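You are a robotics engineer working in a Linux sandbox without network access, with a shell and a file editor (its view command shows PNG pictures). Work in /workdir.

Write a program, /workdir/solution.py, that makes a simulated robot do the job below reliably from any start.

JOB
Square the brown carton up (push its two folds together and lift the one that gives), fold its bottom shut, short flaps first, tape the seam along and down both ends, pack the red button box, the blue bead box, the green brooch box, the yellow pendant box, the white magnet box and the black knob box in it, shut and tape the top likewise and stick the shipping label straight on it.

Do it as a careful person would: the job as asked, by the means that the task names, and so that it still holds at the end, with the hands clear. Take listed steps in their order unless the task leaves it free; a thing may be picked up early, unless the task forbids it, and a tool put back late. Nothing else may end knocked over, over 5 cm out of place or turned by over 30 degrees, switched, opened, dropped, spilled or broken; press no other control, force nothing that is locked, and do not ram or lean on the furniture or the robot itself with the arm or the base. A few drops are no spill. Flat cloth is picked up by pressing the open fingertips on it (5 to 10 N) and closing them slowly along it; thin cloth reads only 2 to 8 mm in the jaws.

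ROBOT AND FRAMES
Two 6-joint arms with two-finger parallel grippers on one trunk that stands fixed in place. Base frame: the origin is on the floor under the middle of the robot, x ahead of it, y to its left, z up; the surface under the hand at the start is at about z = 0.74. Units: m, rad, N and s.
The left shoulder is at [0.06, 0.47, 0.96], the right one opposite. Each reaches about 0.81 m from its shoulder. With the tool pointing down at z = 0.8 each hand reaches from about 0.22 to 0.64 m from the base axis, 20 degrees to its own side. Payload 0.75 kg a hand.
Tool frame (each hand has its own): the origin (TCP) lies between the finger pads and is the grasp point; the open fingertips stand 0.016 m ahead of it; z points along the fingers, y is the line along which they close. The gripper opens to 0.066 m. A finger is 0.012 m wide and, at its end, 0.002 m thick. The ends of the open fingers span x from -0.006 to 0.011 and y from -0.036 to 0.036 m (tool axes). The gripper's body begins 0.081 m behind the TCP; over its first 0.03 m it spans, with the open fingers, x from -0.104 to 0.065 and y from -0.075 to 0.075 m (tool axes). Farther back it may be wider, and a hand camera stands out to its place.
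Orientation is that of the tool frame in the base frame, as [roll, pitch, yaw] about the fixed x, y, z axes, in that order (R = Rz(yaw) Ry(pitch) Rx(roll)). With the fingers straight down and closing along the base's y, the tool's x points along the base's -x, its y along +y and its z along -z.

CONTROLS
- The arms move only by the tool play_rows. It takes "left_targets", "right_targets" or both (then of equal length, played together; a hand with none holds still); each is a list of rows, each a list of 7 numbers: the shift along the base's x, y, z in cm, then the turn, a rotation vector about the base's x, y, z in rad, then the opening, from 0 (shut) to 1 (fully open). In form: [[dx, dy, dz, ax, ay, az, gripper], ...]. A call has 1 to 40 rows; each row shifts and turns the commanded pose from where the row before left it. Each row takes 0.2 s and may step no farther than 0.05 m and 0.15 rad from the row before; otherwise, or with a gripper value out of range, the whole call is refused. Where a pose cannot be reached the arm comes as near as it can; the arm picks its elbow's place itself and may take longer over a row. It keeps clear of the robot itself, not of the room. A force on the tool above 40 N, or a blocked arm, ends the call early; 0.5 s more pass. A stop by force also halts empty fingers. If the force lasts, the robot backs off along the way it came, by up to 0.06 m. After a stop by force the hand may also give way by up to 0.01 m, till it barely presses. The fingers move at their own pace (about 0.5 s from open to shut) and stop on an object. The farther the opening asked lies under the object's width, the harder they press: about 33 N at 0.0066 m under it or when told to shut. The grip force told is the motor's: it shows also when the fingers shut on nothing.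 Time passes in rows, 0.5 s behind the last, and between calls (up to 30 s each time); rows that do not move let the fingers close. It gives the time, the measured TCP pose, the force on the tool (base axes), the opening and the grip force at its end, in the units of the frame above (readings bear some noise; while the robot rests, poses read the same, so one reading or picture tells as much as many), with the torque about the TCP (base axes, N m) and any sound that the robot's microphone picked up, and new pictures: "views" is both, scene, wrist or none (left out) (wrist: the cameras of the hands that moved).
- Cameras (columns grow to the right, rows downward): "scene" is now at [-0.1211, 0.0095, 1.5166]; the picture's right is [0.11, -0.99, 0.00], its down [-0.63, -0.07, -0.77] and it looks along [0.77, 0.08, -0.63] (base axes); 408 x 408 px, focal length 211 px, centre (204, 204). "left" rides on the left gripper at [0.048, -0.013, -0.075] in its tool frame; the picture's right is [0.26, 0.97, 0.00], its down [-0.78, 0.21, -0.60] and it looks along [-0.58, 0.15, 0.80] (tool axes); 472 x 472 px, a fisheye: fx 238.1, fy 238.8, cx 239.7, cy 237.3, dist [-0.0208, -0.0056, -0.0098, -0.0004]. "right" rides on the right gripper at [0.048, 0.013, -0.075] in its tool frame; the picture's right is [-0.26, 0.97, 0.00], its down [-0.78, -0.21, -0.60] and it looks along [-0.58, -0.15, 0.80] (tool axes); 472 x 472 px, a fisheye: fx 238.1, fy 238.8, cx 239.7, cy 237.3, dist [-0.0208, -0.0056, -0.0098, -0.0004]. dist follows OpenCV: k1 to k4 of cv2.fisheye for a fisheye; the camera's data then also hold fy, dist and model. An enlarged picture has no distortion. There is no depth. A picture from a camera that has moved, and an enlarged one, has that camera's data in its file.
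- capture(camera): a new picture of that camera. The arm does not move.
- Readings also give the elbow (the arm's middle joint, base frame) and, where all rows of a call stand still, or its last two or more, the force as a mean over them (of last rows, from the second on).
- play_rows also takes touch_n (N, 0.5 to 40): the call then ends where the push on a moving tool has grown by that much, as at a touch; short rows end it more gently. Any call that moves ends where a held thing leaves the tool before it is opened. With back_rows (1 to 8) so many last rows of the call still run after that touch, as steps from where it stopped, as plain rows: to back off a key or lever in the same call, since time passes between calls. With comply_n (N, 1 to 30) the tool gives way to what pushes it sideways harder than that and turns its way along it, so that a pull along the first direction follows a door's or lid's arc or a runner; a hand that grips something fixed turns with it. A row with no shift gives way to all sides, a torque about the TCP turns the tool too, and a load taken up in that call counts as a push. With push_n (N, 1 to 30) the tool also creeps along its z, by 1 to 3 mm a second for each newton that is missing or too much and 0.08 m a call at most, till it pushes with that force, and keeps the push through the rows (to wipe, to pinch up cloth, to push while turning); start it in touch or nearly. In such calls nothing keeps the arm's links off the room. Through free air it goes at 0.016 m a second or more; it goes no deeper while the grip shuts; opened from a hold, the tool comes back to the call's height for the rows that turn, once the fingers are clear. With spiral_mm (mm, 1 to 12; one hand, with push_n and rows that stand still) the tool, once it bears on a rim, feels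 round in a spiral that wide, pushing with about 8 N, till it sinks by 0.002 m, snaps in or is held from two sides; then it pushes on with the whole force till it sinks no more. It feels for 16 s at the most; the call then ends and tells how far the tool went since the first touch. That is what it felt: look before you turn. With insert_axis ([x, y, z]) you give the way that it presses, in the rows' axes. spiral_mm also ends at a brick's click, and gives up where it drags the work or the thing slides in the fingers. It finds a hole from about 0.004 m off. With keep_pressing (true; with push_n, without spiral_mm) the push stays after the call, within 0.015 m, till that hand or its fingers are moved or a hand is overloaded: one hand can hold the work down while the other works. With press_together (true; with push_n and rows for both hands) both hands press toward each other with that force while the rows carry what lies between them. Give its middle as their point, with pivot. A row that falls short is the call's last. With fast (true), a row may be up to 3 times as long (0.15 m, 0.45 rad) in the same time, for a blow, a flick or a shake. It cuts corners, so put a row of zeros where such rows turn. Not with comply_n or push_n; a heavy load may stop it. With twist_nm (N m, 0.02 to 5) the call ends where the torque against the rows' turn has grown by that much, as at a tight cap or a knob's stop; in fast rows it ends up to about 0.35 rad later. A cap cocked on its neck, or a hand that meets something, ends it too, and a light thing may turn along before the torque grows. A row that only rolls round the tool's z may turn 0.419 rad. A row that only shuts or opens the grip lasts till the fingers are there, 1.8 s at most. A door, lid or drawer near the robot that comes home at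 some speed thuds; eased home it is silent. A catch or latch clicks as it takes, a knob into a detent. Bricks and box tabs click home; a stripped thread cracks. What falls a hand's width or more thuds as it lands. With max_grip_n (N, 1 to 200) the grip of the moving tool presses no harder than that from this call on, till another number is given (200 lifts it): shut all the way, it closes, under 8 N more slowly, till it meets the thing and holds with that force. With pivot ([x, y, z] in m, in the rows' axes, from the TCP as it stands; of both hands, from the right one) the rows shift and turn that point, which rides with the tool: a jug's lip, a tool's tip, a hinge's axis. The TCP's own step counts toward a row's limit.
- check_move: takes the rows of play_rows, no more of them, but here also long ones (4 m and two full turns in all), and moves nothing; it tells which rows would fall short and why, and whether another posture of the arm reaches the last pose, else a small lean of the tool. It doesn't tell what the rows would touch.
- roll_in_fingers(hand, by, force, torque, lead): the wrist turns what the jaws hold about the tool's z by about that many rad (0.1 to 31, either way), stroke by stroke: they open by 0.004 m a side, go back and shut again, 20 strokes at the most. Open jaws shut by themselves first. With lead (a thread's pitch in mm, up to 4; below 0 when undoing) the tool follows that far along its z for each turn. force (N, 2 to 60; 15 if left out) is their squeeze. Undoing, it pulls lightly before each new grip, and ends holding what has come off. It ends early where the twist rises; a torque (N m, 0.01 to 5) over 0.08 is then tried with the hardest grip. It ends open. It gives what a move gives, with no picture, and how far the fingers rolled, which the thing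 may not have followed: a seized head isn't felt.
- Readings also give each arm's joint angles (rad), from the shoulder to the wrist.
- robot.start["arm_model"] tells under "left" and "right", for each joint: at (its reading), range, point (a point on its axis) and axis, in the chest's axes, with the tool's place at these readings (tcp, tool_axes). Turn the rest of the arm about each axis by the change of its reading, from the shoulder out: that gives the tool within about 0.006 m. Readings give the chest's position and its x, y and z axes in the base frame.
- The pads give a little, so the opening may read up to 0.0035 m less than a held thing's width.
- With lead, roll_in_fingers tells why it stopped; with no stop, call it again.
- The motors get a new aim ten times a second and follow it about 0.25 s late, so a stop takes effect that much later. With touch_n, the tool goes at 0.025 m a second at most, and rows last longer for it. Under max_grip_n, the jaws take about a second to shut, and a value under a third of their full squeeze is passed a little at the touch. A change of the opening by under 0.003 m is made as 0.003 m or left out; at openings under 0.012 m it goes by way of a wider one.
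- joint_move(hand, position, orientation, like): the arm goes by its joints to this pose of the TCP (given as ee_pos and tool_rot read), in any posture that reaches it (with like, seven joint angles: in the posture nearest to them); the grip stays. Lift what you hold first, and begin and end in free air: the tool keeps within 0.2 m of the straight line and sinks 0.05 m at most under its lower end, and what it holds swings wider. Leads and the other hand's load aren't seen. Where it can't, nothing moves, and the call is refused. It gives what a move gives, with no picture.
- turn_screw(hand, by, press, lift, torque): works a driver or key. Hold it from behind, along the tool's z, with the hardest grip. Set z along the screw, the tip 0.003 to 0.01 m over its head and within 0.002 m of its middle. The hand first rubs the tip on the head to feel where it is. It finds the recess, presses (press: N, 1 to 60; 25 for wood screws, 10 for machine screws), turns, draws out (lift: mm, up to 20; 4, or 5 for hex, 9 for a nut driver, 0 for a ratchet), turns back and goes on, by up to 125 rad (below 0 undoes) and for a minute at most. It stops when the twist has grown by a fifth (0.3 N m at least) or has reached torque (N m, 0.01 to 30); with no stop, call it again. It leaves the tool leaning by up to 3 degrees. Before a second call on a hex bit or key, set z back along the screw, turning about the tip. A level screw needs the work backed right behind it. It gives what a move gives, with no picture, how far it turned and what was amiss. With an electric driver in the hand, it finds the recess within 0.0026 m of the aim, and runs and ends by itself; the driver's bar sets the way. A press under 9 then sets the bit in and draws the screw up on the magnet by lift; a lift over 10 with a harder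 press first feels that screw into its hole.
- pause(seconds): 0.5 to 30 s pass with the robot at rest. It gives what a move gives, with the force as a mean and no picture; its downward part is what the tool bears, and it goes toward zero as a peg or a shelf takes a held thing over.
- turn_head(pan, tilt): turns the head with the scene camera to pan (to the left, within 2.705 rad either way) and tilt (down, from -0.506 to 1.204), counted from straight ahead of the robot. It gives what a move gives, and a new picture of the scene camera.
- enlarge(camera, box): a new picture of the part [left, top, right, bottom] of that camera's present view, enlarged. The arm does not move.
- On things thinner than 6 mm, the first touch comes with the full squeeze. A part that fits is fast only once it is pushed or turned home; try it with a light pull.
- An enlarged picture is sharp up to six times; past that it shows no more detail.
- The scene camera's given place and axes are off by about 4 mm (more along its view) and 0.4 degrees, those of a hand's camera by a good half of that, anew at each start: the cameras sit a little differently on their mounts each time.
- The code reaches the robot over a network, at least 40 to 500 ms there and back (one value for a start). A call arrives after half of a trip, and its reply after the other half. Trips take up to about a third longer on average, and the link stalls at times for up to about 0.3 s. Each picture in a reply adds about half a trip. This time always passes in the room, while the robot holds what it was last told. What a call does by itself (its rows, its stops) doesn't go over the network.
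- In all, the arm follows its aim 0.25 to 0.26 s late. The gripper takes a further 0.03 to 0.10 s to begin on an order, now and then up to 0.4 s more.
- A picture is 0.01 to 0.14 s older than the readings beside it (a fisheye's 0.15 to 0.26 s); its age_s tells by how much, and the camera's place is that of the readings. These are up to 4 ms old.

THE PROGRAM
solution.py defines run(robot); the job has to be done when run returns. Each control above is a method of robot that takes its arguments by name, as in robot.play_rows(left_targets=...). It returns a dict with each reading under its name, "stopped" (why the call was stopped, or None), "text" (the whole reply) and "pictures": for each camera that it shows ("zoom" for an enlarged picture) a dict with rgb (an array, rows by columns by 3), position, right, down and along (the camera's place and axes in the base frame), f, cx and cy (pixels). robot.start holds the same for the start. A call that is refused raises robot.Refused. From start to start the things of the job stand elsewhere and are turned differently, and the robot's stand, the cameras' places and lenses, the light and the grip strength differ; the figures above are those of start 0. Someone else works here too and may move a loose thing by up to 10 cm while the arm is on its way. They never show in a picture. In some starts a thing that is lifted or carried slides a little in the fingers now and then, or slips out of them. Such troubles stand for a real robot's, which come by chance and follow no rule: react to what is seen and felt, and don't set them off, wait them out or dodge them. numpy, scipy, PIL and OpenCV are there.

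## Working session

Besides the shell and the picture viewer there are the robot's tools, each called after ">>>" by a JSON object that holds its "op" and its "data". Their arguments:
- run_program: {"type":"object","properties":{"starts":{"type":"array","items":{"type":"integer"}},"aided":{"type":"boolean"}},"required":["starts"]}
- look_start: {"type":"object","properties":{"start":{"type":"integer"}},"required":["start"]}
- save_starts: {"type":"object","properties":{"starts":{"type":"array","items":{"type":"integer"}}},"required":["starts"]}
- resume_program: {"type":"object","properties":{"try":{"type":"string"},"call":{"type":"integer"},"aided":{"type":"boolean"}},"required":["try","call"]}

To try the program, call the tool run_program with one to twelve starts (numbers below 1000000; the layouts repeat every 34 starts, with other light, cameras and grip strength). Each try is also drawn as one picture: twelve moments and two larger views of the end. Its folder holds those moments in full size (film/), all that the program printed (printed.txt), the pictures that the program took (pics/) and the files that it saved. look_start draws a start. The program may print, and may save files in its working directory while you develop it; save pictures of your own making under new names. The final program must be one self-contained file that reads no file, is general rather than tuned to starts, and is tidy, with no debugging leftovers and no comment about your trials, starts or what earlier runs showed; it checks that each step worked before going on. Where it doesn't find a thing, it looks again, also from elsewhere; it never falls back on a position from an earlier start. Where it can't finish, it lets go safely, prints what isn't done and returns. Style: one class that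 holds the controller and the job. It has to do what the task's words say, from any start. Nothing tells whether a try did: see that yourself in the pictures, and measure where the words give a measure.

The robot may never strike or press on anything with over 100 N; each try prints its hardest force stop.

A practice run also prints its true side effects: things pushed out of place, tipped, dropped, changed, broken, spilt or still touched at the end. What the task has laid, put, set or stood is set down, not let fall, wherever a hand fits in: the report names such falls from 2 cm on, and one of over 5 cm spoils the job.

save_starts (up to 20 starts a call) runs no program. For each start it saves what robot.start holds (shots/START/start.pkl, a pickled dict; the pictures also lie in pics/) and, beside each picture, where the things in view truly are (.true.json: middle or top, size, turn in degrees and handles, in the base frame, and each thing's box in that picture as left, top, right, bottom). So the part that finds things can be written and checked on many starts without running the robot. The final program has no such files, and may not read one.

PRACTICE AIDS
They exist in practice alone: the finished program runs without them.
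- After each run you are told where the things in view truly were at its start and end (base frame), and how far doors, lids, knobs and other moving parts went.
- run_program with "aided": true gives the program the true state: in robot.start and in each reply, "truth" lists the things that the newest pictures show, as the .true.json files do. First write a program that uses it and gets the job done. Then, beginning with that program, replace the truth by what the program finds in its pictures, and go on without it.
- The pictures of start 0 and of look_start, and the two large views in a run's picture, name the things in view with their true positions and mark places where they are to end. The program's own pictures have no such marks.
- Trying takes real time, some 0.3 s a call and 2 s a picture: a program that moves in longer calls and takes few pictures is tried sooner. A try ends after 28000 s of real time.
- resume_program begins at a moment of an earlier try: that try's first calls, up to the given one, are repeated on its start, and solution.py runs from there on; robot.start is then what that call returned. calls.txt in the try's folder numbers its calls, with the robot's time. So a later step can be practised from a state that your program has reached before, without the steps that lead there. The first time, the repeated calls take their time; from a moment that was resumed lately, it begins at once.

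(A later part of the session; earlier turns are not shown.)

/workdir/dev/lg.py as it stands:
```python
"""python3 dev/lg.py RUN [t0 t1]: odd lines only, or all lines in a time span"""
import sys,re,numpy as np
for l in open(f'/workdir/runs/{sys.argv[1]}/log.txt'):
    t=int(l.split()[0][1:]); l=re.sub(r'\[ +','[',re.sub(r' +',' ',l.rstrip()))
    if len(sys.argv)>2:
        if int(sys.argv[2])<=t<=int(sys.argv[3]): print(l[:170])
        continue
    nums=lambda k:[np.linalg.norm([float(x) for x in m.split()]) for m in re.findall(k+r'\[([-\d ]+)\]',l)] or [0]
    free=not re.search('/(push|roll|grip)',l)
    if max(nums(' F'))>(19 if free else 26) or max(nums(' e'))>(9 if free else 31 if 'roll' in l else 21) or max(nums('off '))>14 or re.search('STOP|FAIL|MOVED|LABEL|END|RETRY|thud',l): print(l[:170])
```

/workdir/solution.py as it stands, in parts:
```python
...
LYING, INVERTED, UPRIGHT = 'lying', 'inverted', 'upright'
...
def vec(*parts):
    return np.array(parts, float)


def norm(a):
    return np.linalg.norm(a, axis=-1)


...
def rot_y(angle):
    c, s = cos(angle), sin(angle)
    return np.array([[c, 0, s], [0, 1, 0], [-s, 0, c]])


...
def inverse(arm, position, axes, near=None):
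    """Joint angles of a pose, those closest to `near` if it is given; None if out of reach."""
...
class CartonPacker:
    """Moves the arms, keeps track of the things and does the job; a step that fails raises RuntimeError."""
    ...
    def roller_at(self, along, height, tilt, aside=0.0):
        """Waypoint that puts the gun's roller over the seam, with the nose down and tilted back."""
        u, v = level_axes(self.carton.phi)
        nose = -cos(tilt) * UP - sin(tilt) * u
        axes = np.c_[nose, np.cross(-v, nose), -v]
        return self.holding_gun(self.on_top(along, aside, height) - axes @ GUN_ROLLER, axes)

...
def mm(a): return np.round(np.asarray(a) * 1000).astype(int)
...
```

>>> {"op": "run_program", "data": {"starts": [19,6,13,0,15,18], "aided": true}}

```text
start 19: the program ran to its end; ended at 114 s after 64 calls; force stops 1, the hardest at 46 N; side effects: none; picture: runs/073_start19/film.png
truly, at the start (base frame, m): brown carton middle [0.439, 0.149, 0.742], turned -77.0 degrees; red button box middle [0.351, 0.43, 0.769], turned -81.0 degrees; brown carton inside top [0.398, 0.14, 0.818], turned -77.0 degrees; blue bead box middle [0.361, 0.337, 0.769], turned -88.0 degrees; green brooch box middle [0.44, 0.441, 0.769], turned -83.0 degrees; yellow pendant box middle [0.451, 0.347, 0.769], turned -81.0 degrees; white magnet box middle [0.53, 0.451, 0.769], turned -88.0 degrees; black knob box middle [0.54, 0.357, 0.769], turned -83.0 degrees; shipping label middle [0.428, -0.343, 0.827], turned -91.0 degrees; brown carton back bottom flap middle [0.388, -0.016, 0.751], turned to 0.0 degrees (shut 90.0, open 0.0); brown carton back wall middle [0.472, 0.003, 0.751], turned to 178.0 degrees (shut 90.0, open 0.0);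 brown carton front bottom flap middle [0.355, 0.13, 0.742], turned to 0.0 degrees (shut 90.0, open 0.0); brown carton left bottom flap middle [0.352, 0.16, 0.748], turned to 0.0 degrees (shut 90.0, open 0.0); brown carton left wall middle [0.432, 0.179, 0.748], turned to 2.0 degrees (shut 90.0, open 0.0); red tape gun middle [0.435, -0.195, 0.781], turned -1.0 degrees; brown carton back top flap middle [0.556, 0.022, 0.751], turned to 0.0 degrees (shut 90.0, open 0.0)
truly, at the end (base frame, m): red button box middle [0.351, 0.43, 0.769], turned -81.0 degrees; brown carton inside top [0.322, 0.15, 0.818], turned -88.0 degrees; blue bead box middle [0.361, 0.337, 0.769], turned -88.0 degrees; green brooch box middle [0.44, 0.441, 0.769], turned -83.0 degrees; yellow pendant box middle [0.451, 0.347, 0.769], turned -81.0 degrees; white magnet box middle [0.53, 0.451, 0.769], turned -88.0 degrees; black knob box middle [0.54, 0.357, 0.769], turned -83.0 degrees; shipping label middle [0.428, -0.343, 0.827], turned -91.0 degrees; brown carton left wall middle [0.363, 0.182, 0.748], turned to 2.0 degrees (shut 90.0, open 0.0); brown carton right wall middle [0.371, -0.028, 0.744], turned to 2.0 degrees (shut 90.0, open 0.0); brown carton right bottom flap middle [0.288, -0.031, 0.744], turned to -0.0 degrees (shut 90.0, open 0.0); brown carton back wall middle [0.369, 0.002, 0.751], turned to 178.0 degrees (shut 90.0, open 0.0); brown carton left top flap middle [0.445, 0.185, 0.748], turned to 0.0 degrees (shut 90.0, open 0.0); brown carton left bottom flap middle [0.28, 0.179, 0.748], turned to 0.0 degrees (shut 90.0, open 0.0); red tape gun middle [0.436, -0.201, 0.781], turned -3.0 degrees; brown carton back bottom flap middle [0.283, -0.001, 0.751], turned to 0.4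 degrees (shut 90.0, open 0.0)
truly, parts that move: brown carton back bottom flap turns from 90 (shut) to 0 (open) degrees: 0 at the start, 0 to 0.4 on the way, 0.4 at the end; brown carton back wall turns from 90 (shut) to 0 (open) degrees: 178 at the start, 178 to 178 on the way, 178 at the end; brown carton front bottom flap turns from 90 (shut) to 0 (open) degrees: 0 at the start, 0 to 0 on the way, 0 at the end; brown carton left bottom flap turns from 90 (shut) to 0 (open) degrees: 0 at the start, 0 to 0 on the way, 0 at the end; brown carton left wall turns from 90 (shut) to 0 (open) degrees: 2 at the start, 2 to 2 on the way, 2 at the end; brown carton back top flap turns from 90 (shut) to 0 (open) degrees: 0 at the start, 0 to 0 on the way, 0 at the end; brown carton left top flap turns from 90 (shut) to 0 (open) degrees: 0 at the start, 0 to 0 on the way, 0 at the end; brown carton front top flap turns from 90 (shut) to 0 (open) degrees: 0 at the start, 0 to 0 on the way, 0 at the end
t113 STOP crack_open:709/push stopped in row 2 (left hand): the force on the tool passed its limit at 46 N (the readings are from after the stop); the commanded pose is now the mea
t113 FAILED 2 RuntimeError('stopped in row 2 (left hand): the force on the tool passed its limit at 46 N (the readings are from after the stop); the commanded pose is now the measured one') ['square_up:751', 'crack_open:709', 'push:515', 'move:512'] lyi [366  77] phi92 th2 f[0 0 0 0] tilt[1 1 1] age11

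start 6: the program ran to its end; ended at 121 s after 76 calls; force stops 0; side effects: none; picture: runs/073_start6/film.png
truly, at the start (base frame, m): brown carton middle [0.447, 0.056, 0.742], turned -103.0 degrees; red button box middle [0.396, 0.338, 0.769], turned -82.0 degrees; brown carton inside top [0.406, 0.065, 0.818], turned -103.0 degrees; blue bead box middle [0.404, 0.244, 0.769], turned -89.0 degrees; green brooch box middle [0.485, 0.346, 0.769], turned -84.0 degrees; yellow pendant box middle [0.494, 0.252, 0.769], turned -82.0 degrees; white magnet box middle [0.575, 0.354, 0.769], turned -89.0 degrees; black knob box middle [0.583, 0.26, 0.769], turned -84.0 degrees; shipping label middle [0.483, -0.435, 0.827], turned -91.0 degrees; brown carton back bottom flap middle [0.329, -0.071, 0.751], turned to 0.0 degrees (shut 90.0, open 0.0); brown carton back wall middle [0.413, -0.09, 0.751], turned to 178.0 degrees (shut 90.0, open 0.0); order board middle [0.489, 0.299, 0.746], turned -85.0 degrees; brown carton front bottom flap middle [0.363, 0.075, 0.742], turned to 0.0 degrees (shut 90.0, open 0.0); brown carton left bottom flap middle [0.374, 0.104, 0.748], turned to 0.0 degrees (shut 90.0, open 0.0); brown carton back top flap middle [0.497, -0.11, 0.751], turned to 0.0 degrees (shut 90.0, open 0.0); brown carton left wall middle [0.454, 0.085, 0.748], turned to 2.0 degrees (shut 90.0, open 0.0)
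truly, at the end (base frame, m): red button box middle [0.396, 0.338, 0.769], turned -82.0 degrees; brown carton inside top [0.406, 0.065, 0.818], turned -103.0 degrees; blue bead box middle [0.404, 0.244, 0.769], turned -89.0 degrees; green brooch box middle [0.485, 0.346, 0.769], turned -84.0 degrees; yellow pendant box middle [0.494, 0.252, 0.769], turned -82.0 degrees; white magnet box middle [0.575, 0.354, 0.769], turned -89.0 degrees; black knob box middle [0.583, 0.26, 0.769], turned -84.0 degrees; shipping label middle [0.483, -0.435, 0.827], turned -91.0 degrees; label feeder middle [0.509, -0.435, 0.789], turned -91.0 degrees; tape board middle [0.489, -0.363, 0.746], turned -91.0 degrees
truly, parts that move: brown carton back bottom flap turns from 90 (shut) to 0 (open) degrees: 0 at the start, 0 to 0 on the way, 0 at the end; brown carton back wall turns from 90 (shut) to 0 (open) degrees: 178 at the start, 178 to 178 on the way, 178 at the end; brown carton front bottom flap turns from 90 (shut) to 0 (open) degrees: 0 at the start, 0 to 0 on the way, 0 at the end; brown carton left bottom flap turns from 90 (shut) to 0 (open) degrees: 0 at the start, 0 to 0 on the way, 0 at the end; brown carton back top flap turns from 90 (shut) to 0 (open) degrees: 0 at the start, 0 to 0 on the way, 0 at the end; brown carton left wall turns from 90 (shut) to 0 (open) degrees: 2 at the start, 2 to 2 on the way, 2 at the end; brown carton left top flap turns from 90 (shut) to 0 (open) degrees: 0 at the start, 0 to 0 on the way, 0 at the end; brown carton front top flap turns from 90 (shut) to 0 (open) degrees: 0 at the start, 0 to 0 on the way, 0 at the end
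t121 FAILED 0 RuntimeError('the cameras do not agree on the table') ['calibrate:647'] None

start 13: the program ran to its end; ended at 98 s after 65 calls; force stops 1, the hardest at 40 N; side effects: carton is still touched; carton right is still touched; carton back is still touched; carton left is still touched; picture: runs/073_start13/film.png
truly, at the start (base frame, m): brown carton middle [0.387, 0.061, 0.742], turned -72.0 degrees; red button box middle [0.388, 0.477, 0.769], turned -176.0 degrees; brown carton inside top [0.347, 0.048, 0.818], turned -72.0 degrees; blue bead box middle [0.294, 0.475, 0.769], turned 177.0 degrees; green brooch box middle [0.389, 0.387, 0.769], turned -178.0 degrees; yellow pendant box middle [0.295, 0.385, 0.769], turned -176.0 degrees; white magnet box middle [0.391, 0.297, 0.769], turned 177.0 degrees; black knob box middle [0.297, 0.295, 0.769], turned -178.0 degrees; shipping label middle [0.396, -0.475, 0.827], turned -94.0 degrees; brown carton front bottom flap middle [0.305, 0.035, 0.742], turned to 0.0 degrees (shut 90.0, open 0.0); brown carton left bottom flap middle [0.299, 0.065, 0.748], turned to 0.0 degrees (shut 90.0, open 0.0); brown carton left wall middle [0.378, 0.09, 0.748], turned to 2.0 degrees (shut 90.0, open 0.0); brown carton back bottom flap middle [0.35, -0.108, 0.751], turned to 0.0 degrees (shut 90.0, open 0.0); brown carton back wall middle [0.432, -0.082, 0.751], turned to 178.0 degrees (shut 90.0, open 0.0); brown carton left top flap middle [0.457, 0.115, 0.748], turned to 0.0 degrees (shut 90.0, open 0.0); brown carton front top flap middle [0.469, 0.087, 0.742], turned to 0.0 degrees (shut 90.0, open 0.0)
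truly, at the end (base frame, m): brown carton middle [0.36, 0.063, 0.748], turned -90.0 degrees; red button box middle [0.388, 0.477, 0.769], turned -176.0 degrees; brown carton inside top [0.318, 0.066, 0.824], turned -90.0 degrees; blue bead box middle [0.294, 0.475, 0.769], turned 177.0 degrees; green brooch box middle [0.389, 0.387, 0.769], turned -178.0 degrees; yellow pendant box middle [0.295, 0.385, 0.769], turned -176.0 degrees; white magnet box middle [0.391, 0.297, 0.769], turned 177.0 degrees; black knob box middle [0.297, 0.295, 0.769], turned -178.0 degrees; shipping label middle [0.396, -0.475, 0.827], turned -94.0 degrees; brown carton left wall middle [0.36, 0.094, 0.758], turned to 6.4 degrees (shut 90.0, open 0.0); brown carton right wall middle [0.361, -0.117, 0.765], turned to 6.4 degrees (shut 90.0, open 0.0); brown carton left top flap middle [0.442, 0.094, 0.758], turned to 0.0 degrees (shut 90.0, open 0.0); brown carton right top flap middle [0.443, -0.116, 0.765], turned to -0.0 degrees (shut 90.0, open 0.0); brown carton back wall middle [0.361, -0.085, 0.776], turned to 173.6 degrees (shut 90.0, open 0.0); brown carton left bottom flap middle [0.277, 0.094, 0.758], turned to 0.0 degrees (shut 90.0, open 0.0); brown carton right bottom flap middle [0.279, -0.117, 0.765], turned to -0.0 degrees (shut 90.0, open 0.0)
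truly, parts that move: brown carton front bottom flap turns from 90 (shut) to 0 (open) degrees: 0 at the start, 0 to 0 on the way, 0 at the end; brown carton left bottom flap turns from 90 (shut) to 0 (open) degrees: 0 at the start, 0 to 0 on the way, 0 at the end; brown carton left wall turns from 90 (shut) to 0 (open) degrees: 2 at the start, 2 to 8.2 on the way, 6.4 at the end; brown carton back bottom flap turns from 90 (shut) to 0 (open) degrees: 0 at the start, 0 to 0 on the way, 0 at the end; brown carton back wall turns from 90 (shut) to 0 (open) degrees: 178 at the start, 171.8 to 178 on the way, 173.6 at the end; brown carton left top flap turns from 90 (shut) to 0 (open) degrees: 0 at the start, 0 to 0 on the way, 0 at the end; brown carton front top flap turns from 90 (shut) to 0 (open) degrees: 0 at the start, 0 to 0.2 on the way, 0.2 at the end; brown carton back top flap turns from 90 (shut) to 0 (open) degrees: 0 at the start, 0 to 0 on the way, 0 at the end
t98 STOP crack_open:709/push stopped in row 4 (left hand): the force on the tool passed its limit at 40 N (the readings are from after the stop); the commanded pose is now the mea
t98 FAILED 2 RuntimeError('stopped in row 4 (left hand): the force on the tool passed its limit at 40 N (the readings are from after the stop); the commanded pose is now the measured one') ['square_up:751', 'crack_open:709', 'push:515', 'move:512'] lyi [357  -9] phi91 th2 f[0 0 0 0] tilt[1 1 1] age10

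start 0: the program ran to its end; ended at 350 s after 183 calls; force stops 0; side effects: tape gun is still touched; carton back bottom is still touched; carton front bottom is still touched; picture: runs/073_start0/film.png
truly, at the start (base frame, m): red button box middle [0.393, 0.474, 0.769], turned -82.0 degrees; brown carton inside top [0.462, 0.195, 0.818], turned -105.0 degrees; blue bead box middle [0.402, 0.381, 0.769], turned -89.0 degrees; green brooch box middle [0.483, 0.483, 0.769], turned -84.0 degrees; yellow pendant box middle [0.492, 0.389, 0.769], turned -82.0 degrees; white magnet box middle [0.572, 0.491, 0.769], turned -89.0 degrees; black knob box middle [0.581, 0.398, 0.769], turned -84.0 degrees; shipping label middle [0.493, -0.32, 0.827], turned -87.0 degrees; brown carton back bottom flap middle [0.381, 0.062, 0.751], turned to 0.0 degrees (shut 90.0, open 0.0); brown carton back wall middle [0.464, 0.039, 0.751], turned to 178.0 degrees (shut 90.0, open 0.0); brown carton front bottom flap middle [0.419, 0.206, 0.742], turned to 0.0 degrees (shut 90.0, open 0.0); brown carton left bottom flap middle [0.431, 0.234, 0.748], turned to 0.0 degrees (shut 90.0, open 0.0); order board middle [0.487, 0.436, 0.746], turned -85.0 degrees; brown carton back top flap middle [0.548, 0.017, 0.751], turned to 0.0 degrees (shut 90.0, open 0.0); brown carton left wall middle [0.511, 0.213, 0.748], turned to 2.0 degrees (shut 90.0, open 0.0); red tape gun middle [0.49, -0.173, 0.781], turned 3.0 degrees
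truly, at the end (base frame, m): brown carton middle [0.366, -0.029, 0.864], turned -29.0 degrees; red button box middle [0.393, 0.474, 0.769], turned -82.0 degrees; brown carton inside top [0.402, 0.038, 0.906], turned -29.0 degrees; blue bead box middle [0.402, 0.381, 0.769], turned -89.0 degrees; green brooch box middle [0.483, 0.483, 0.769], turned -84.0 degrees; yellow pendant box middle [0.492, 0.389, 0.769], turned -82.0 degrees; white magnet box middle [0.572, 0.491, 0.769], turned -89.0 degrees; black knob box middle [0.581, 0.398, 0.769], turned -84.0 degrees; shipping label middle [0.493, -0.32, 0.827], turned -87.0 degrees; brown carton left bottom flap middle [0.343, 0.07, 0.908], turned to 89.9 degrees (shut 90.0, open 0.0); red tape gun middle [0.566, -0.119, 1.066], turned 82.0 degrees; brown carton left wall middle [0.309, 0.089, 0.864], turned to 89.2 degrees (shut 90.0, open 0.0); brown carton front bottom flap middle [0.384, 0.005, 0.913], turned to 89.0 degrees (shut 90.0, open 0.0); brown carton back bottom flap middle [0.423, 0.071, 0.912], turned to 90.2 degrees (shut 90.0, open 0.0); brown carton back wall middle [0.441, 0.105, 0.864], turned to 90.8 degrees (shut 90.0, open 0.0); brown carton right bottom flap middle [0.464, 0.005, 0.908], turned to 89.9 degrees (shut 90.0, open 0.0)
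truly, parts that move: brown carton back bottom flap turns from 90 (shut) to 0 (open) degrees: 0 at the start, -1.4 to 90.3 on the way, 90.2 at the end; brown carton back wall turns from 90 (shut) to 0 (open) degrees: 178 at the start, 45 to 178 on the way, 90.8 at the end; brown carton front bottom flap turns from 90 (shut) to 0 (open) degrees: 0 at the start, -0.1 to 90.3 on the way, 89 at the end; brown carton left bottom flap turns from 90 (shut) to 0 (open) degrees: 0 at the start, 0 to 105.1 on the way, 89.9 at the end; brown carton back top flap turns from 90 (shut) to 0 (open) degrees: 0 at the start, -0.4 to 1 on the way, -0.4 at the end; brown carton left wall turns from 90 (shut) to 0 (open) degrees: 2 at the start, 2 to 135 on the way, 89.2 at the end; brown carton left top flap turns from 90 (shut) to 0 (open) degrees: 0 at the start, 0 to 0 on the way, 0 at the end; brown carton front top flap turns from 90 (shut) to 0 (open) degrees: 0 at the start, 0 to 2 on the way, 1 at the end
t350 FAILED 7 RuntimeError('the right hand cannot reach [ 0.58 -0.04  1.05]') ['lay_tape:987', 'arrive:525', 'move:509'] inv [402  37] phi152 th89 f[48 88 51 88] tilt[1 1 1] age8

start 15: the program ran to its end; ended at 112 s after 63 calls; force stops 1, the hardest at 42 N; side effects: none; picture: runs/073_start15/film.png
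truly, at the start (base frame, m): brown carton middle [0.42, 0.195, 0.742], turned -104.0 degrees; red button box middle [0.373, 0.4, 0.769], turned 2.0 degrees; brown carton inside top [0.379, 0.206, 0.818], turned -104.0 degrees; blue bead box middle [0.467, 0.4, 0.769], turned -5.0 degrees; green brooch box middle [0.373, 0.49, 0.769], turned 0.0 degrees; yellow pendant box middle [0.467, 0.49, 0.769], turned 2.0 degrees; white magnet box middle [0.374, 0.58, 0.769], turned -5.0 degrees; black knob box middle [0.468, 0.58, 0.769], turned 0.0 degrees; shipping label middle [0.479, -0.375, 0.827], turned -88.0 degrees; brown carton back bottom flap middle [0.299, 0.071, 0.751], turned to 0.0 degrees (shut 90.0, open 0.0); brown carton back wall middle [0.383, 0.05, 0.751], turned to 178.0 degrees (shut 90.0, open 0.0); brown carton back top flap middle [0.467, 0.029, 0.751], turned to 0.0 degrees (shut 90.0, open 0.0); brown carton front bottom flap middle [0.336, 0.217, 0.742], turned to 0.0 degrees (shut 90.0, open 0.0); brown carton left bottom flap middle [0.348, 0.245, 0.748], turned to 0.0 degrees (shut 90.0, open 0.0); order board middle [0.42, 0.49, 0.746], turned -1.0 degrees; brown carton left wall middle [0.428, 0.224, 0.748], turned to 2.0 degrees (shut 90.0, open 0.0)
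truly, at the end (base frame, m): red button box middle [0.373, 0.4, 0.769], turned 2.0 degrees; brown carton inside top [0.36, 0.173, 0.818], turned -91.0 degrees; blue bead box middle [0.467, 0.4, 0.769], turned -5.0 degrees; green brooch box middle [0.373, 0.49, 0.769], turned 0.0 degrees; yellow pendant box middle [0.467, 0.49, 0.769], turned 2.0 degrees; white magnet box middle [0.374, 0.58, 0.769], turned -5.0 degrees; black knob box middle [0.468, 0.58, 0.769], turned 0.0 degrees; shipping label middle [0.479, -0.375, 0.827], turned -88.0 degrees; brown carton right wall middle [0.398, -0.008, 0.744], turned to 2.0 degrees (shut 90.0, open 0.0); brown carton left wall middle [0.402, 0.202, 0.748], turned to 2.0 degrees (shut 90.0, open 0.0); brown carton right bottom flap middle [0.316, -0.007, 0.744], turned to -0.0 degrees (shut 90.0, open 0.0); brown carton back wall middle [0.399, 0.022, 0.751], turned to 178.0 degrees (shut 90.0, open 0.0); brown carton left bottom flap middle [0.32, 0.204, 0.748], turned to 0.0 degrees (shut 90.0, open 0.0); brown carton right top flap middle [0.481, -0.01, 0.744], turned to -0.0 degrees (shut 90.0, open 0.0); brown carton left top flap middle [0.485, 0.2, 0.748], turned to 0.0 degrees (shut 90.0, open 0.0); brown carton back bottom flap middle [0.313, 0.024, 0.751], turned to 0.0 degrees (shut 90.0, open 0.0)
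truly, parts that move: brown carton back bottom flap turns from 90 (shut) to 0 (open) degrees: 0 at the start, 0 to 0 on the way, 0 at the end; brown carton back wall turns from 90 (shut) to 0 (open) degrees: 178 at the start, 178 to 178 on the way, 178 at the end; brown carton back top flap turns from 90 (shut) to 0 (open) degrees: 0 at the start, 0 to 0 on the way, 0 at the end; brown carton front bottom flap turns from 90 (shut) to 0 (open) degrees: 0 at the start, 0 to 0 on the way, 0 at the end; brown carton left bottom flap turns from 90 (shut) to 0 (open) degrees: 0 at the start, 0 to 0 on the way, 0 at the end; brown carton left wall turns from 90 (shut) to 0 (open) degrees: 2 at the start, 2 to 2 on the way, 2 at the end; brown carton left top flap turns from 90 (shut) to 0 (open) degrees: 0 at the start, 0 to 0 on the way, 0 at the end; brown carton front top flap turns from 90 (shut) to 0 (open) degrees: 0 at the start, 0 to 0 on the way, 0 at the end
t111 STOP crack_open:707/push stopped in row 3 (left hand): the force on the tool passed its limit at 42 N (the readings are from after the stop); the commanded pose is now the mea
t111 FAILED 2 RuntimeError('stopped in row 3 (left hand): the force on the tool passed its limit at 42 N (the readings are from after the stop); the commanded pose is now the measured one') ['square_up:751', 'crack_open:707', 'push:515', 'move:512'] lyi [400  95] phi89 th2 f[0 0 0 0] tilt[1 0 1] age9

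start 18: the program ran to its end; ended at 145 s after 99 calls; force stops 1, the hardest at 40 N; side effects: none; picture: runs/073_start18/film.png
truly, at the start (base frame, m): brown carton middle [0.39, -0.022, 0.742], turned -69.0 degrees; red button box middle [0.359, 0.305, 0.769], turned -88.0 degrees; brown carton inside top [0.351, -0.037, 0.818], turned -69.0 degrees; blue bead box middle [0.357, 0.211, 0.769], turned -95.0 degrees; green brooch box middle [0.449, 0.304, 0.769], turned -90.0 degrees; yellow pendant box middle [0.447, 0.21, 0.769], turned -88.0 degrees; white magnet box middle [0.538, 0.302, 0.769], turned -95.0 degrees; black knob box middle [0.537, 0.208, 0.769], turned -90.0 degrees; shipping label middle [0.449, -0.525, 0.827], turned -85.0 degrees; brown carton left bottom flap middle [0.302, -0.023, 0.748], turned to 0.0 degrees (shut 90.0, open 0.0); brown carton front bottom flap middle [0.31, -0.053, 0.742], turned to 0.0 degrees (shut 90.0, open 0.0); brown carton left wall middle [0.38, 0.006, 0.748], turned to 2.0 degrees (shut 90.0, open 0.0); brown carton back bottom flap middle [0.363, -0.193, 0.751], turned to 0.0 degrees (shut 90.0, open 0.0); brown carton back wall middle [0.443, -0.162, 0.751], turned to 178.0 degrees (shut 90.0, open 0.0); brown carton left top flap middle [0.457, 0.035, 0.748], turned to 0.0 degrees (shut 90.0, open 0.0); brown carton front top flap middle [0.471, 0.008, 0.742], turned to 0.0 degrees (shut 90.0, open 0.0)
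truly, at the end (base frame, m): red button box middle [0.359, 0.305, 0.769], turned -88.0 degrees; brown carton inside top [0.326, -0.006, 0.818], turned -91.0 degrees; blue bead box middle [0.357, 0.211, 0.769], turned -95.0 degrees; green brooch box middle [0.449, 0.304, 0.769], turned -90.0 degrees; yellow pendant box middle [0.447, 0.21, 0.769], turned -88.0 degrees; white magnet box middle [0.538, 0.302, 0.769], turned -95.0 degrees; black knob box middle [0.537, 0.208, 0.769], turned -90.0 degrees; shipping label middle [0.449, -0.525, 0.827], turned -85.0 degrees; brown carton right wall middle [0.366, -0.187, 0.744], turned to 2.0 degrees (shut 90.0, open 0.0); brown carton left wall middle [0.368, 0.023, 0.748], turned to 2.0 degrees (shut 90.0, open 0.0); brown carton back wall middle [0.367, -0.157, 0.751], turned to 178.0 degrees (shut 90.0, open 0.0); brown carton left top flap middle [0.451, 0.023, 0.748], turned to -0.0 degrees (shut 90.0, open 0.0); brown carton right bottom flap middle [0.284, -0.186, 0.744], turned to 0.0 degrees (shut 90.0, open 0.0); brown carton left bottom flap middle [0.286, 0.024, 0.748], turned to 0.0 degrees (shut 90.0, open 0.0); red tape gun middle [0.438, -0.378, 0.781], turned 5.0 degrees; brown carton back top flap middle [0.453, -0.158, 0.751], turned to 0.1 degrees (shut 90.0, open 0.0)
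truly, parts that move: brown carton left bottom flap turns from 90 (shut) to 0 (open) degrees: 0 at the start, 0 to 0 on the way, 0 at the end; brown carton front bottom flap turns from 90 (shut) to 0 (open) degrees: 0 at the start, 0 to 0.3 on the way, 0.2 at the end; brown carton left wall turns from 90 (shut) to 0 (open) degrees: 2 at the start, 2 to 19.3 on the way, 2 at the end; brown carton back bottom flap turns from 90 (shut) to 0 (open) degrees: 0 at the start, 0 to 0.1 on the way, 0.1 at the end; brown carton back wall turns from 90 (shut) to 0 (open) degrees: 178 at the start, 160.7 to 178 on the way, 178 at the end; brown carton left top flap turns from 90 (shut) to 0 (open) degrees: 0 at the start, 0 to 0 on the way, -0 at the end; brown carton front top flap turns from 90 (shut) to 0 (open) degrees: 0 at the start, 0 to 0.4 on the way, 0.4 at the end; brown carton back top flap turns from 90 (shut) to 0 (open) degrees: 0 at the start, 0 to 0.1 on the way, 0.1 at the end
t145 STOP crack_open:706/move stopped in row 1 (left hand): the force on the tool passed its limit at 40 N (the readings are from after the stop); the commanded pose is now the mea
t145 FAILED 2 RuntimeError('stopped in row 1 (left hand): the force on the tool passed its limit at 40 N (the readings are from after the stop); the commanded pose is now the measured one') ['square_up:751', 'crack_open:706', 'move:512', 'play:1226'] lyi [368 -82] phi90 th2 f[0 0 0 0] tilt[1 0 1] age7
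```

```bash
cd /workdir; for r in runs/073_*; do echo "# $r"; python3 dev/lg.py $(basename $r) | cut -c1-150 | tail -14; done
```

```text
# runs/073_start0
t165 LOOK slide_flat:674/approach_carton lyi [483 112] phi75 th2 f[0 0 0 0] tilt[1 1 1] age0 off [43 92]
t175 LOOK slide_flat:678/slide_flat lyi [428 111] phi88 th2 f[0 0 0 0] tilt[1 0 1] age0 off [16 3]
t190 crack_open:706/move l[426 308 757] e[3 5 3] F[-11 9 14] r[415 -85 763] e[0 0 0] F[-6 -6 2]
t191 crack_open:706/move l[426 308 757] e[4 7 3] F[-7 12 14] r[415 -83 763] e[1 -1 0] F[-5 -6 2]
t271 fold_flaps:849/push r[418 -56 939] e[4 -2 23] F[1 -4 18] w26.6
t350 FAILED 7 RuntimeError('the right hand cannot reach [0.58 -0.04 1.05]') ['lay_tape:987', 'arrive:525', 'move:509'] inv [402 37] phi152 th89 f[48 8
# runs/073_start13
t76 LOOK slide_flat:674/approach_carton lyi [410 -10] phi108 th2 f[0 0 0 0] tilt[1 1 1] age0 off [-30 -30]
t91 crack_open:706/move l[356 192 759] e[1 0 5] F[-14 14 22] r[361 -209 763] e[1 1 0] F[-4 -3 3]
t92 crack_open:706/move l[357 191 759] e[2 3 5] F[-14 18 21] r[358 -207 763] e[-1 0 0] F[-5 -3 2]
t93 crack_open:706/move l[359 189 759] e[3 4 6] F[-14 17 22] r[359 -203 764] e[0 0 0] F[-3 -2 3]
t94 crack_open:706/move l[361 187 759] e[5 5 5] F[-12 16 19] r[359 -201 763] e[0 0 0] F[-4 -4 3]
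t96 crack_open:709/push l[363 176 759] e[7 8 5] F[-1 14 25] r[363 -194 777] e[4 -10 -5] F[6 -8 -5]
t98 STOP crack_open:709/push stopped in row 4 (left hand): the force on the tool passed its limit at 40 N (the readings are from after the stop); the 
t98 FAILED 2 RuntimeError('stopped in row 4 (left hand): the force on the tool passed its limit at 40 N (the readings are from after the stop); the co
# runs/073_start15
t89 LOOK slide_flat:674/approach_carton lyi [402 122] phi76 th2 f[0 0 0 0] tilt[1 1 1] age0 off [-38 102]
t106 crack_open:706/move l[402 295 759] e[0 0 5] F[-8 7 18] r[400 -102 767] e[2 3 4] F[-3 -2 3]
t108 crack_open:706/move l[403 296 759] e[0 4 5] F[-9 10 20] r[397 -103 761] e[-1 -1 -2] F[-7 -6 2]
t109 crack_open:706/move l[403 296 758] e[0 6 5] F[-16 16 25] r[398 -100 764] e[0 -1 1] F[-7 -6 2]
t110 crack_open:706/move l[403 296 758] e[0 9 5] F[-17 20 29] r[397 -97 763] e[-1 0 0] F[-5 -5 3]
t111 STOP crack_open:707/push stopped in row 3 (left hand): the force on the tool passed its limit at 42 N (the readings are from after the stop); the
t111 FAILED 2 RuntimeError('stopped in row 3 (left hand): the force on the tool passed its limit at 42 N (the readings are from after the stop); the c
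# runs/073_start18
t98 crack_open:706/move l[369 122 759] e[-1 0 5] F[-8 12 14] r[364 -281 764] e[1 -2 0] F[-1 0 3]
t98 crack_open:706/move l[369 122 759] e[0 4 5] F[-11 15 14] r[362 -277 763] e[-1 -1 0] F[-6 -3 3]
t99 crack_open:706/move l[369 122 759] e[0 7 5] F[-11 18 17] r[363 -273 764] e[0 0 1] F[-5 -3 2]
t100 crack_open:706/move l[371 119 759] e[1 6 5] F[-10 18 15] r[363 -270 763] e[0 0 0] F[-3 -2 2]
t104 crack_open:709/push l[385 105 759] e[9 13 4] F[-9 24 20] r[376 -261 806] e[5 -11 0] F[-2 -15 -1]
t116 crack_open:706/move l[381 119 759] e[2 4 5] F[-11 14 11] r[369 -279 764] e[0 1 -1] F[-6 -2 2]
t117 crack_open:706/move l[383 117 759] e[3 6 5] F[-10 14 12] r[368 -276 765] e[-1 1 0] F[-3 -2 0]
t122 crack_open:709/push l[390 102 759] e[4 14 3] F[-15 27 21] r[380 -264 805] e[2 -10 -1] F[-1 -13 -2]
t141 crack_open:706/move l[370 120 759] e[1 1 5] F[-11 15 16] r[366 -280 762] e[0 2 1] F[-2 -2 3]
t143 crack_open:706/move l[371 119 759] e[1 4 5] F[-13 18 20] r[363 -280 760] e[-3 -2 -1] F[-6 -2 2]
t144 crack_open:706/move l[370 119 758] e[1 7 5] F[-14 24 23] r[366 -276 761] e[0 0 0] F[-4 -4 4]
t145 crack_open:706/move l[370 118 758] e[1 8 5] F[2 0 6] r[367 -273 762] e[1 0 1] F[1 1 0]
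t145 STOP crack_open:706/move stopped in row 1 (left hand): the force on the tool passed its limit at 40 N (the readings are from after the stop); the
t145 FAILED 2 RuntimeError('stopped in row 1 (left hand): the force on the tool passed its limit at 40 N (the readings are from after the stop); the c
# runs/073_start19
t89 LOOK slide_flat:674/approach_carton lyi [455 76] phi103 th2 f[0 0 0 0] tilt[1 1 1] age0 off [15 56]
t108 crack_open:706/move l[362 272 761] e[2 -5 7] F[-7 6 22] r[373 -118 769] e[0 5 6] F[-7 -3 8]
t109 crack_open:706/move l[362 271 758] e[3 -3 5] F[-9 6 16] r[374 -116 767] e[1 4 4] F[-8 -2 10]
t110 crack_open:706/move l[362 271 758] e[3 0 5] F[-9 10 20] r[374 -114 767] e[1 3 4] F[-8 -1 14]
t111 crack_open:706/move l[362 271 758] e[3 2 5] F[-10 12 18] r[375 -113 767] e[2 1 4] F[-10 -3 18]
t112 crack_open:707/push l[362 270 758] e[2 10 4] F[-9 22 25] r[373 -115 758] e[1 -8 -5] F[-11 -12 19]
t113 crack_open:709/push l[362 268 758] e[2 13 4] F[2 -3 3] r[372 -114 759] e[-1 -15 -23] F[-4 -2 0]
t113 STOP crack_open:709/push stopped in row 2 (left hand): the force on the tool passed its limit at 46 N (the readings are from after the stop); the
t113 FAILED 2 RuntimeError('stopped in row 2 (left hand): the force on the tool passed its limit at 46 N (the readings are from after the stop); the c
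# runs/073_start6
t108 calibrate:637/travel l[490 239 968] e[0 -1 3] F[6 -8 -1] r[492 -138 950] e[2 2 -15] F[8 12 -1]
t112 calibrate:637/travel l[460 209 955] e[0 -1 0] F[5 -6 -2] r[460 -89 971] e[0 1 16] F[6 9 -2]
t121 FAILED 0 RuntimeError('the cameras do not agree on the table') ['calibrate:647'] None
```

```bash
cd /workdir && python3 dev/lg.py 073_start18 100 126 | grep "70[79]\|714" | cut -c1-130; python3 dev/lg.py 073_start0 191 215 | grep "70[79]\|714\|726"| cut -c1-130; python3 dev/lg.py 073_start13 94 97 | cut -c1-130; grep "HELD\|== " runs/073_start0/log.txt | tr '\n' ';'; grep "square_up lyi" runs/073_start0/log.txt
```

```text
t102 crack_open:707/push l[372 112 759] e[3 8 5] F[-8 19 14] r[363 -261 764] e[0 1 1] F[-5 -4 2]
t103 crack_open:709/push l[379 109 759] e[9 10 5] F[0 13 12] r[369 -262 782] e[6 -8 0] F[6 -10 -4]
t104 crack_open:709/push l[385 105 759] e[9 13 4] F[-9 24 20] r[376 -261 806] e[5 -11 0] F[-2 -15 -1]
t104 LOOK crack_open:714/crack_open lyi [378 -79] phi89 th19 f[0 0 0 0] tilt[1 1 1] age0 off [-3 -1]
t119 crack_open:707/push l[384 108 759] e[5 8 5] F[-7 14 11] r[368 -267 764] e[-3 -1 0] F[-5 -4 2]
t121 crack_open:709/push l[386 104 759] e[6 9 4] F[-1 10 15] r[372 -265 782] e[2 -8 -1] F[5 -8 -3]
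t122 crack_open:709/push l[390 102 759] e[4 14 3] F[-15 27 21] r[380 -264 805] e[2 -10 -1] F[-1 -13 -2]
t122 LOOK crack_open:714/crack_open lyi [379 -81] phi89 th18 f[0 0 0 0] tilt[1 0 1] age0 off [-6 -1]
t192 crack_open:707/push l[427 300 757] e[5 8 3] F[-8 10 12] r[415 -76 763] e[0 -2 0] F[-6 -7 2]
t194 crack_open:709/push l[429 296 757] e[7 9 3] F[4 9 9] r[417 -79 777] e[2 -12 -6] F[8 0 -5]
t195 crack_open:709/push l[430 290 757] e[5 15 2] F[-5 15 6] r[426 -82 800] e[8 -15 -5] F[8 -4 -2]
t196 crack_open:709/push l[436 274 758] e[6 19 1] F[-7 20 11] r[432 -87 828] e[7 -11 1] F[6 -6 0]
t196 LOOK crack_open:714/crack_open lyi [425 92] phi89 th29 f[0 0 0 0] tilt[1 0 2] age0 off [-9 -2]
t202 overbend:726/push_both l[468 145 889] e[13 8 11] F[-2 10 0] r[467 -37 902] e[12 -12 3] F[-11 -18 5]
t94 crack_open:706/move l[361 187 759] e[5 5 5] F[-12 16 19] r[359 -201 763] e[0 0 0] F[-4 -4 3]
t95 crack_open:707/push l[363 179 759] e[8 5 5] F[-5 11 14] r[359 -194 762] e[0 -2 -1] F[-4 -9 3]
t96 crack_open:709/push l[363 176 759] e[7 8 5] F[-1 14 25] r[363 -194 777] e[4 -10 -5] F[6 -8 -5]
t0 == 0 calibrate real 0;t128 == 1 survey real 179;t128 == 2 square_up real 201;t224 == 3 stand_up real 279;t242 == 4 fold_flaps real 299;t293 == 5 shut_end real 382;t322 == 6 fetch_gun real 412;t341 == 7 lay_tape real 432;t342   HELD [ 43 -17  25] beta 48.0 twist -2.8 was [ 37 -18  12];t224   LOOK square_up:754/square_up lyi [456  62] phi88 th85 f[0 0 0 0] tilt[1 1 1] age0 off [ 1 -6]
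```

```bash
cd /workdir && cat > /tmp/reach.py <<'E'
import sys; sys.path.insert(0,'/workdir')
from solution import *
s=CartonPacker.__new__(CartonPacker); arm=SimpleNamespace(side=-1,shoulder=vec(.06,-.47,.96))
P=[(-0.15,0.03,-8,-0.07),(-.138,-.045,-8),(-.088,-.045,-8),(-.09,.022,-8),(-.097,.018,-8),(-.097,-.018,-10),(-.05,-.018,-11),(-.01,-.018,-12),(.05,-.018,-12),(.075,-.018,-8),(.096,-.018,-5),(.098,.018,-5),(.105,.018,5),(.105,.018,15),(.105,.018,35),(.105,.018,55),(.128,.015,55),(.088,-.05,55),(.16,-.02,50),(.17,.04,30)]
for beta,org in((32,(.043,-.016,.015)),(49,(.043,-.017,.025))):
  s.held_gun=SimpleNamespace(origin=vec(*org),axes=rot_y(-beta)@np.diag([1.,-1,-1]))
  for st in (INVERTED,UPRIGHT):
    for c,phi in (((.41,.02),150),((.4,.04),150),((.4,.04),143),((.41,-.02),150),((.385,-.02),150),((.385,-.05),150)):
        s.carton=SimpleNamespace(stance=st,centre=vec(*c,0),phi=phi); D=[];Q=[]
        for p in P:
            w=s.roller_at(*p); D.append(norm(w[0]-.2*w[1][:,2]-arm.shoulder)); q=inverse(arm,*w[:2]); Q.append(9 if q is None else q[4])
        print(beta,st[:3],c,phi,'far',mm(D[:5]),'near',mm(D[14:]),'q5 %.2f'%min(Q),P[np.argmin(Q)])
E
python3 /tmp/reach.py
```

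```text
32 inv (0.41, 0.02) 150 far [538 552 529 558 559] near [531 541 552 515 554 561] q5 0.41 (0.096, -0.018, -5)
32 inv (0.4, 0.04) 150 far [537 553 532 561 561] near [548 560 571 535 574 579] q5 0.43 (0.096, -0.018, -5)
32 inv (0.4, 0.04) 143 far [504 523 508 538 538] near [580 602 615 576 620 615] q5 0.41 (0.05, -0.018, -12)
32 inv (0.41, -0.02) 150 far [526 535 510 540 541] near [495 503 514 476 516 527] q5 0.38 (0.096, -0.018, -5)
32 inv (0.385, -0.02) 150 far [506 514 490 521 522] near [493 504 516 476 519 526] q5 0.35 (0.096, -0.018, -5)
32 inv (0.385, -0.05) 150 far [498 503 476 508 510] near [467 476 488 447 490 500] q5 0.34 (0.096, -0.018, -5)
32 upr (0.41, 0.02) 150 far [505 531 507 528 529] near [503 523 534 506 539 531] q5 0.21 (0.096, -0.018, -5)
32 upr (0.4, 0.04) 150 far [504 532 510 531 532] near [521 543 554 526 560 549] q5 0.21 (0.096, -0.018, -5)
32 upr (0.4, 0.04) 143 far [470 501 485 507 507] near [555 585 599 568 606 587] q5 0.20 (0.075, -0.018, -8)
32 upr (0.41, -0.02) 150 far [493 513 487 509 510] near [466 483 495 466 500 494] q5 0.19 (0.096, -0.018, -5)
32 upr (0.385, -0.02) 150 far [471 491 466 488 490] near [463 485 497 466 503 493] q5 0.15 (0.096, -0.018, -5)
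32 upr (0.385, -0.05) 150 far [463 480 452 475 477] near [435 455 468 437 473 466] q5 0.15 (0.096, -0.018, -5)
49 inv (0.41, 0.02) 150 far [596 608 587 618 618] near [594 605 616 578 618 626] q5 0.96 (0.096, -0.018, -5)
49 inv (0.4, 0.04) 150 far [596 609 590 621 621] near [611 624 635 597 638 643] q5 0.99 (0.096, -0.018, -5)
49 inv (0.4, 0.04) 143 far [566 582 568 600 600] near [643 666 679 639 683 678] q5 0.96 (0.05, -0.018, -12)
49 inv (0.41, -0.02) 150 far [583 590 567 599 600] near [559 567 578 539 580 591] q5 0.89 (0.096, -0.018, -5)
49 inv (0.385, -0.02) 150 far [563 570 548 581 582] near [557 569 580 540 583 591] q5 0.86 (0.096, -0.018, -5)
49 inv (0.385, -0.05) 150 far [555 558 534 568 569] near [531 541 552 511 555 565] q5 0.83 (0.096, -0.018, -5)
49 upr (0.41, 0.02) 150 far [560 583 561 585 586] near [565 585 597 566 601 593] q5 0.72 (0.096, -0.018, -5)
49 upr (0.4, 0.04) 150 far [560 584 564 588 589] near [583 605 617 586 621 611] q5 0.74 (0.096, -0.018, -5)
49 upr (0.4, 0.04) 143 far [529 556 541 566 566] near [616 649 662 629 668 648] q5 0.73 (0.05, -0.018, -12)
49 upr (0.41, -0.02) 150 far [546 564 540 565 567] near [528 546 558 526 562 557] q5 0.66 (0.096, -0.018, -5)
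49 upr (0.385, -0.02) 150 far [526 543 520 546 547] near [526 548 560 527 565 556] q5 0.63 (0.096, -0.018, -5)
49 upr (0.385, -0.05) 150 far [516 531 505 532 533] near [498 519 531 497 535 529] q5 0.60 (0.096, -0.018, -5)
```

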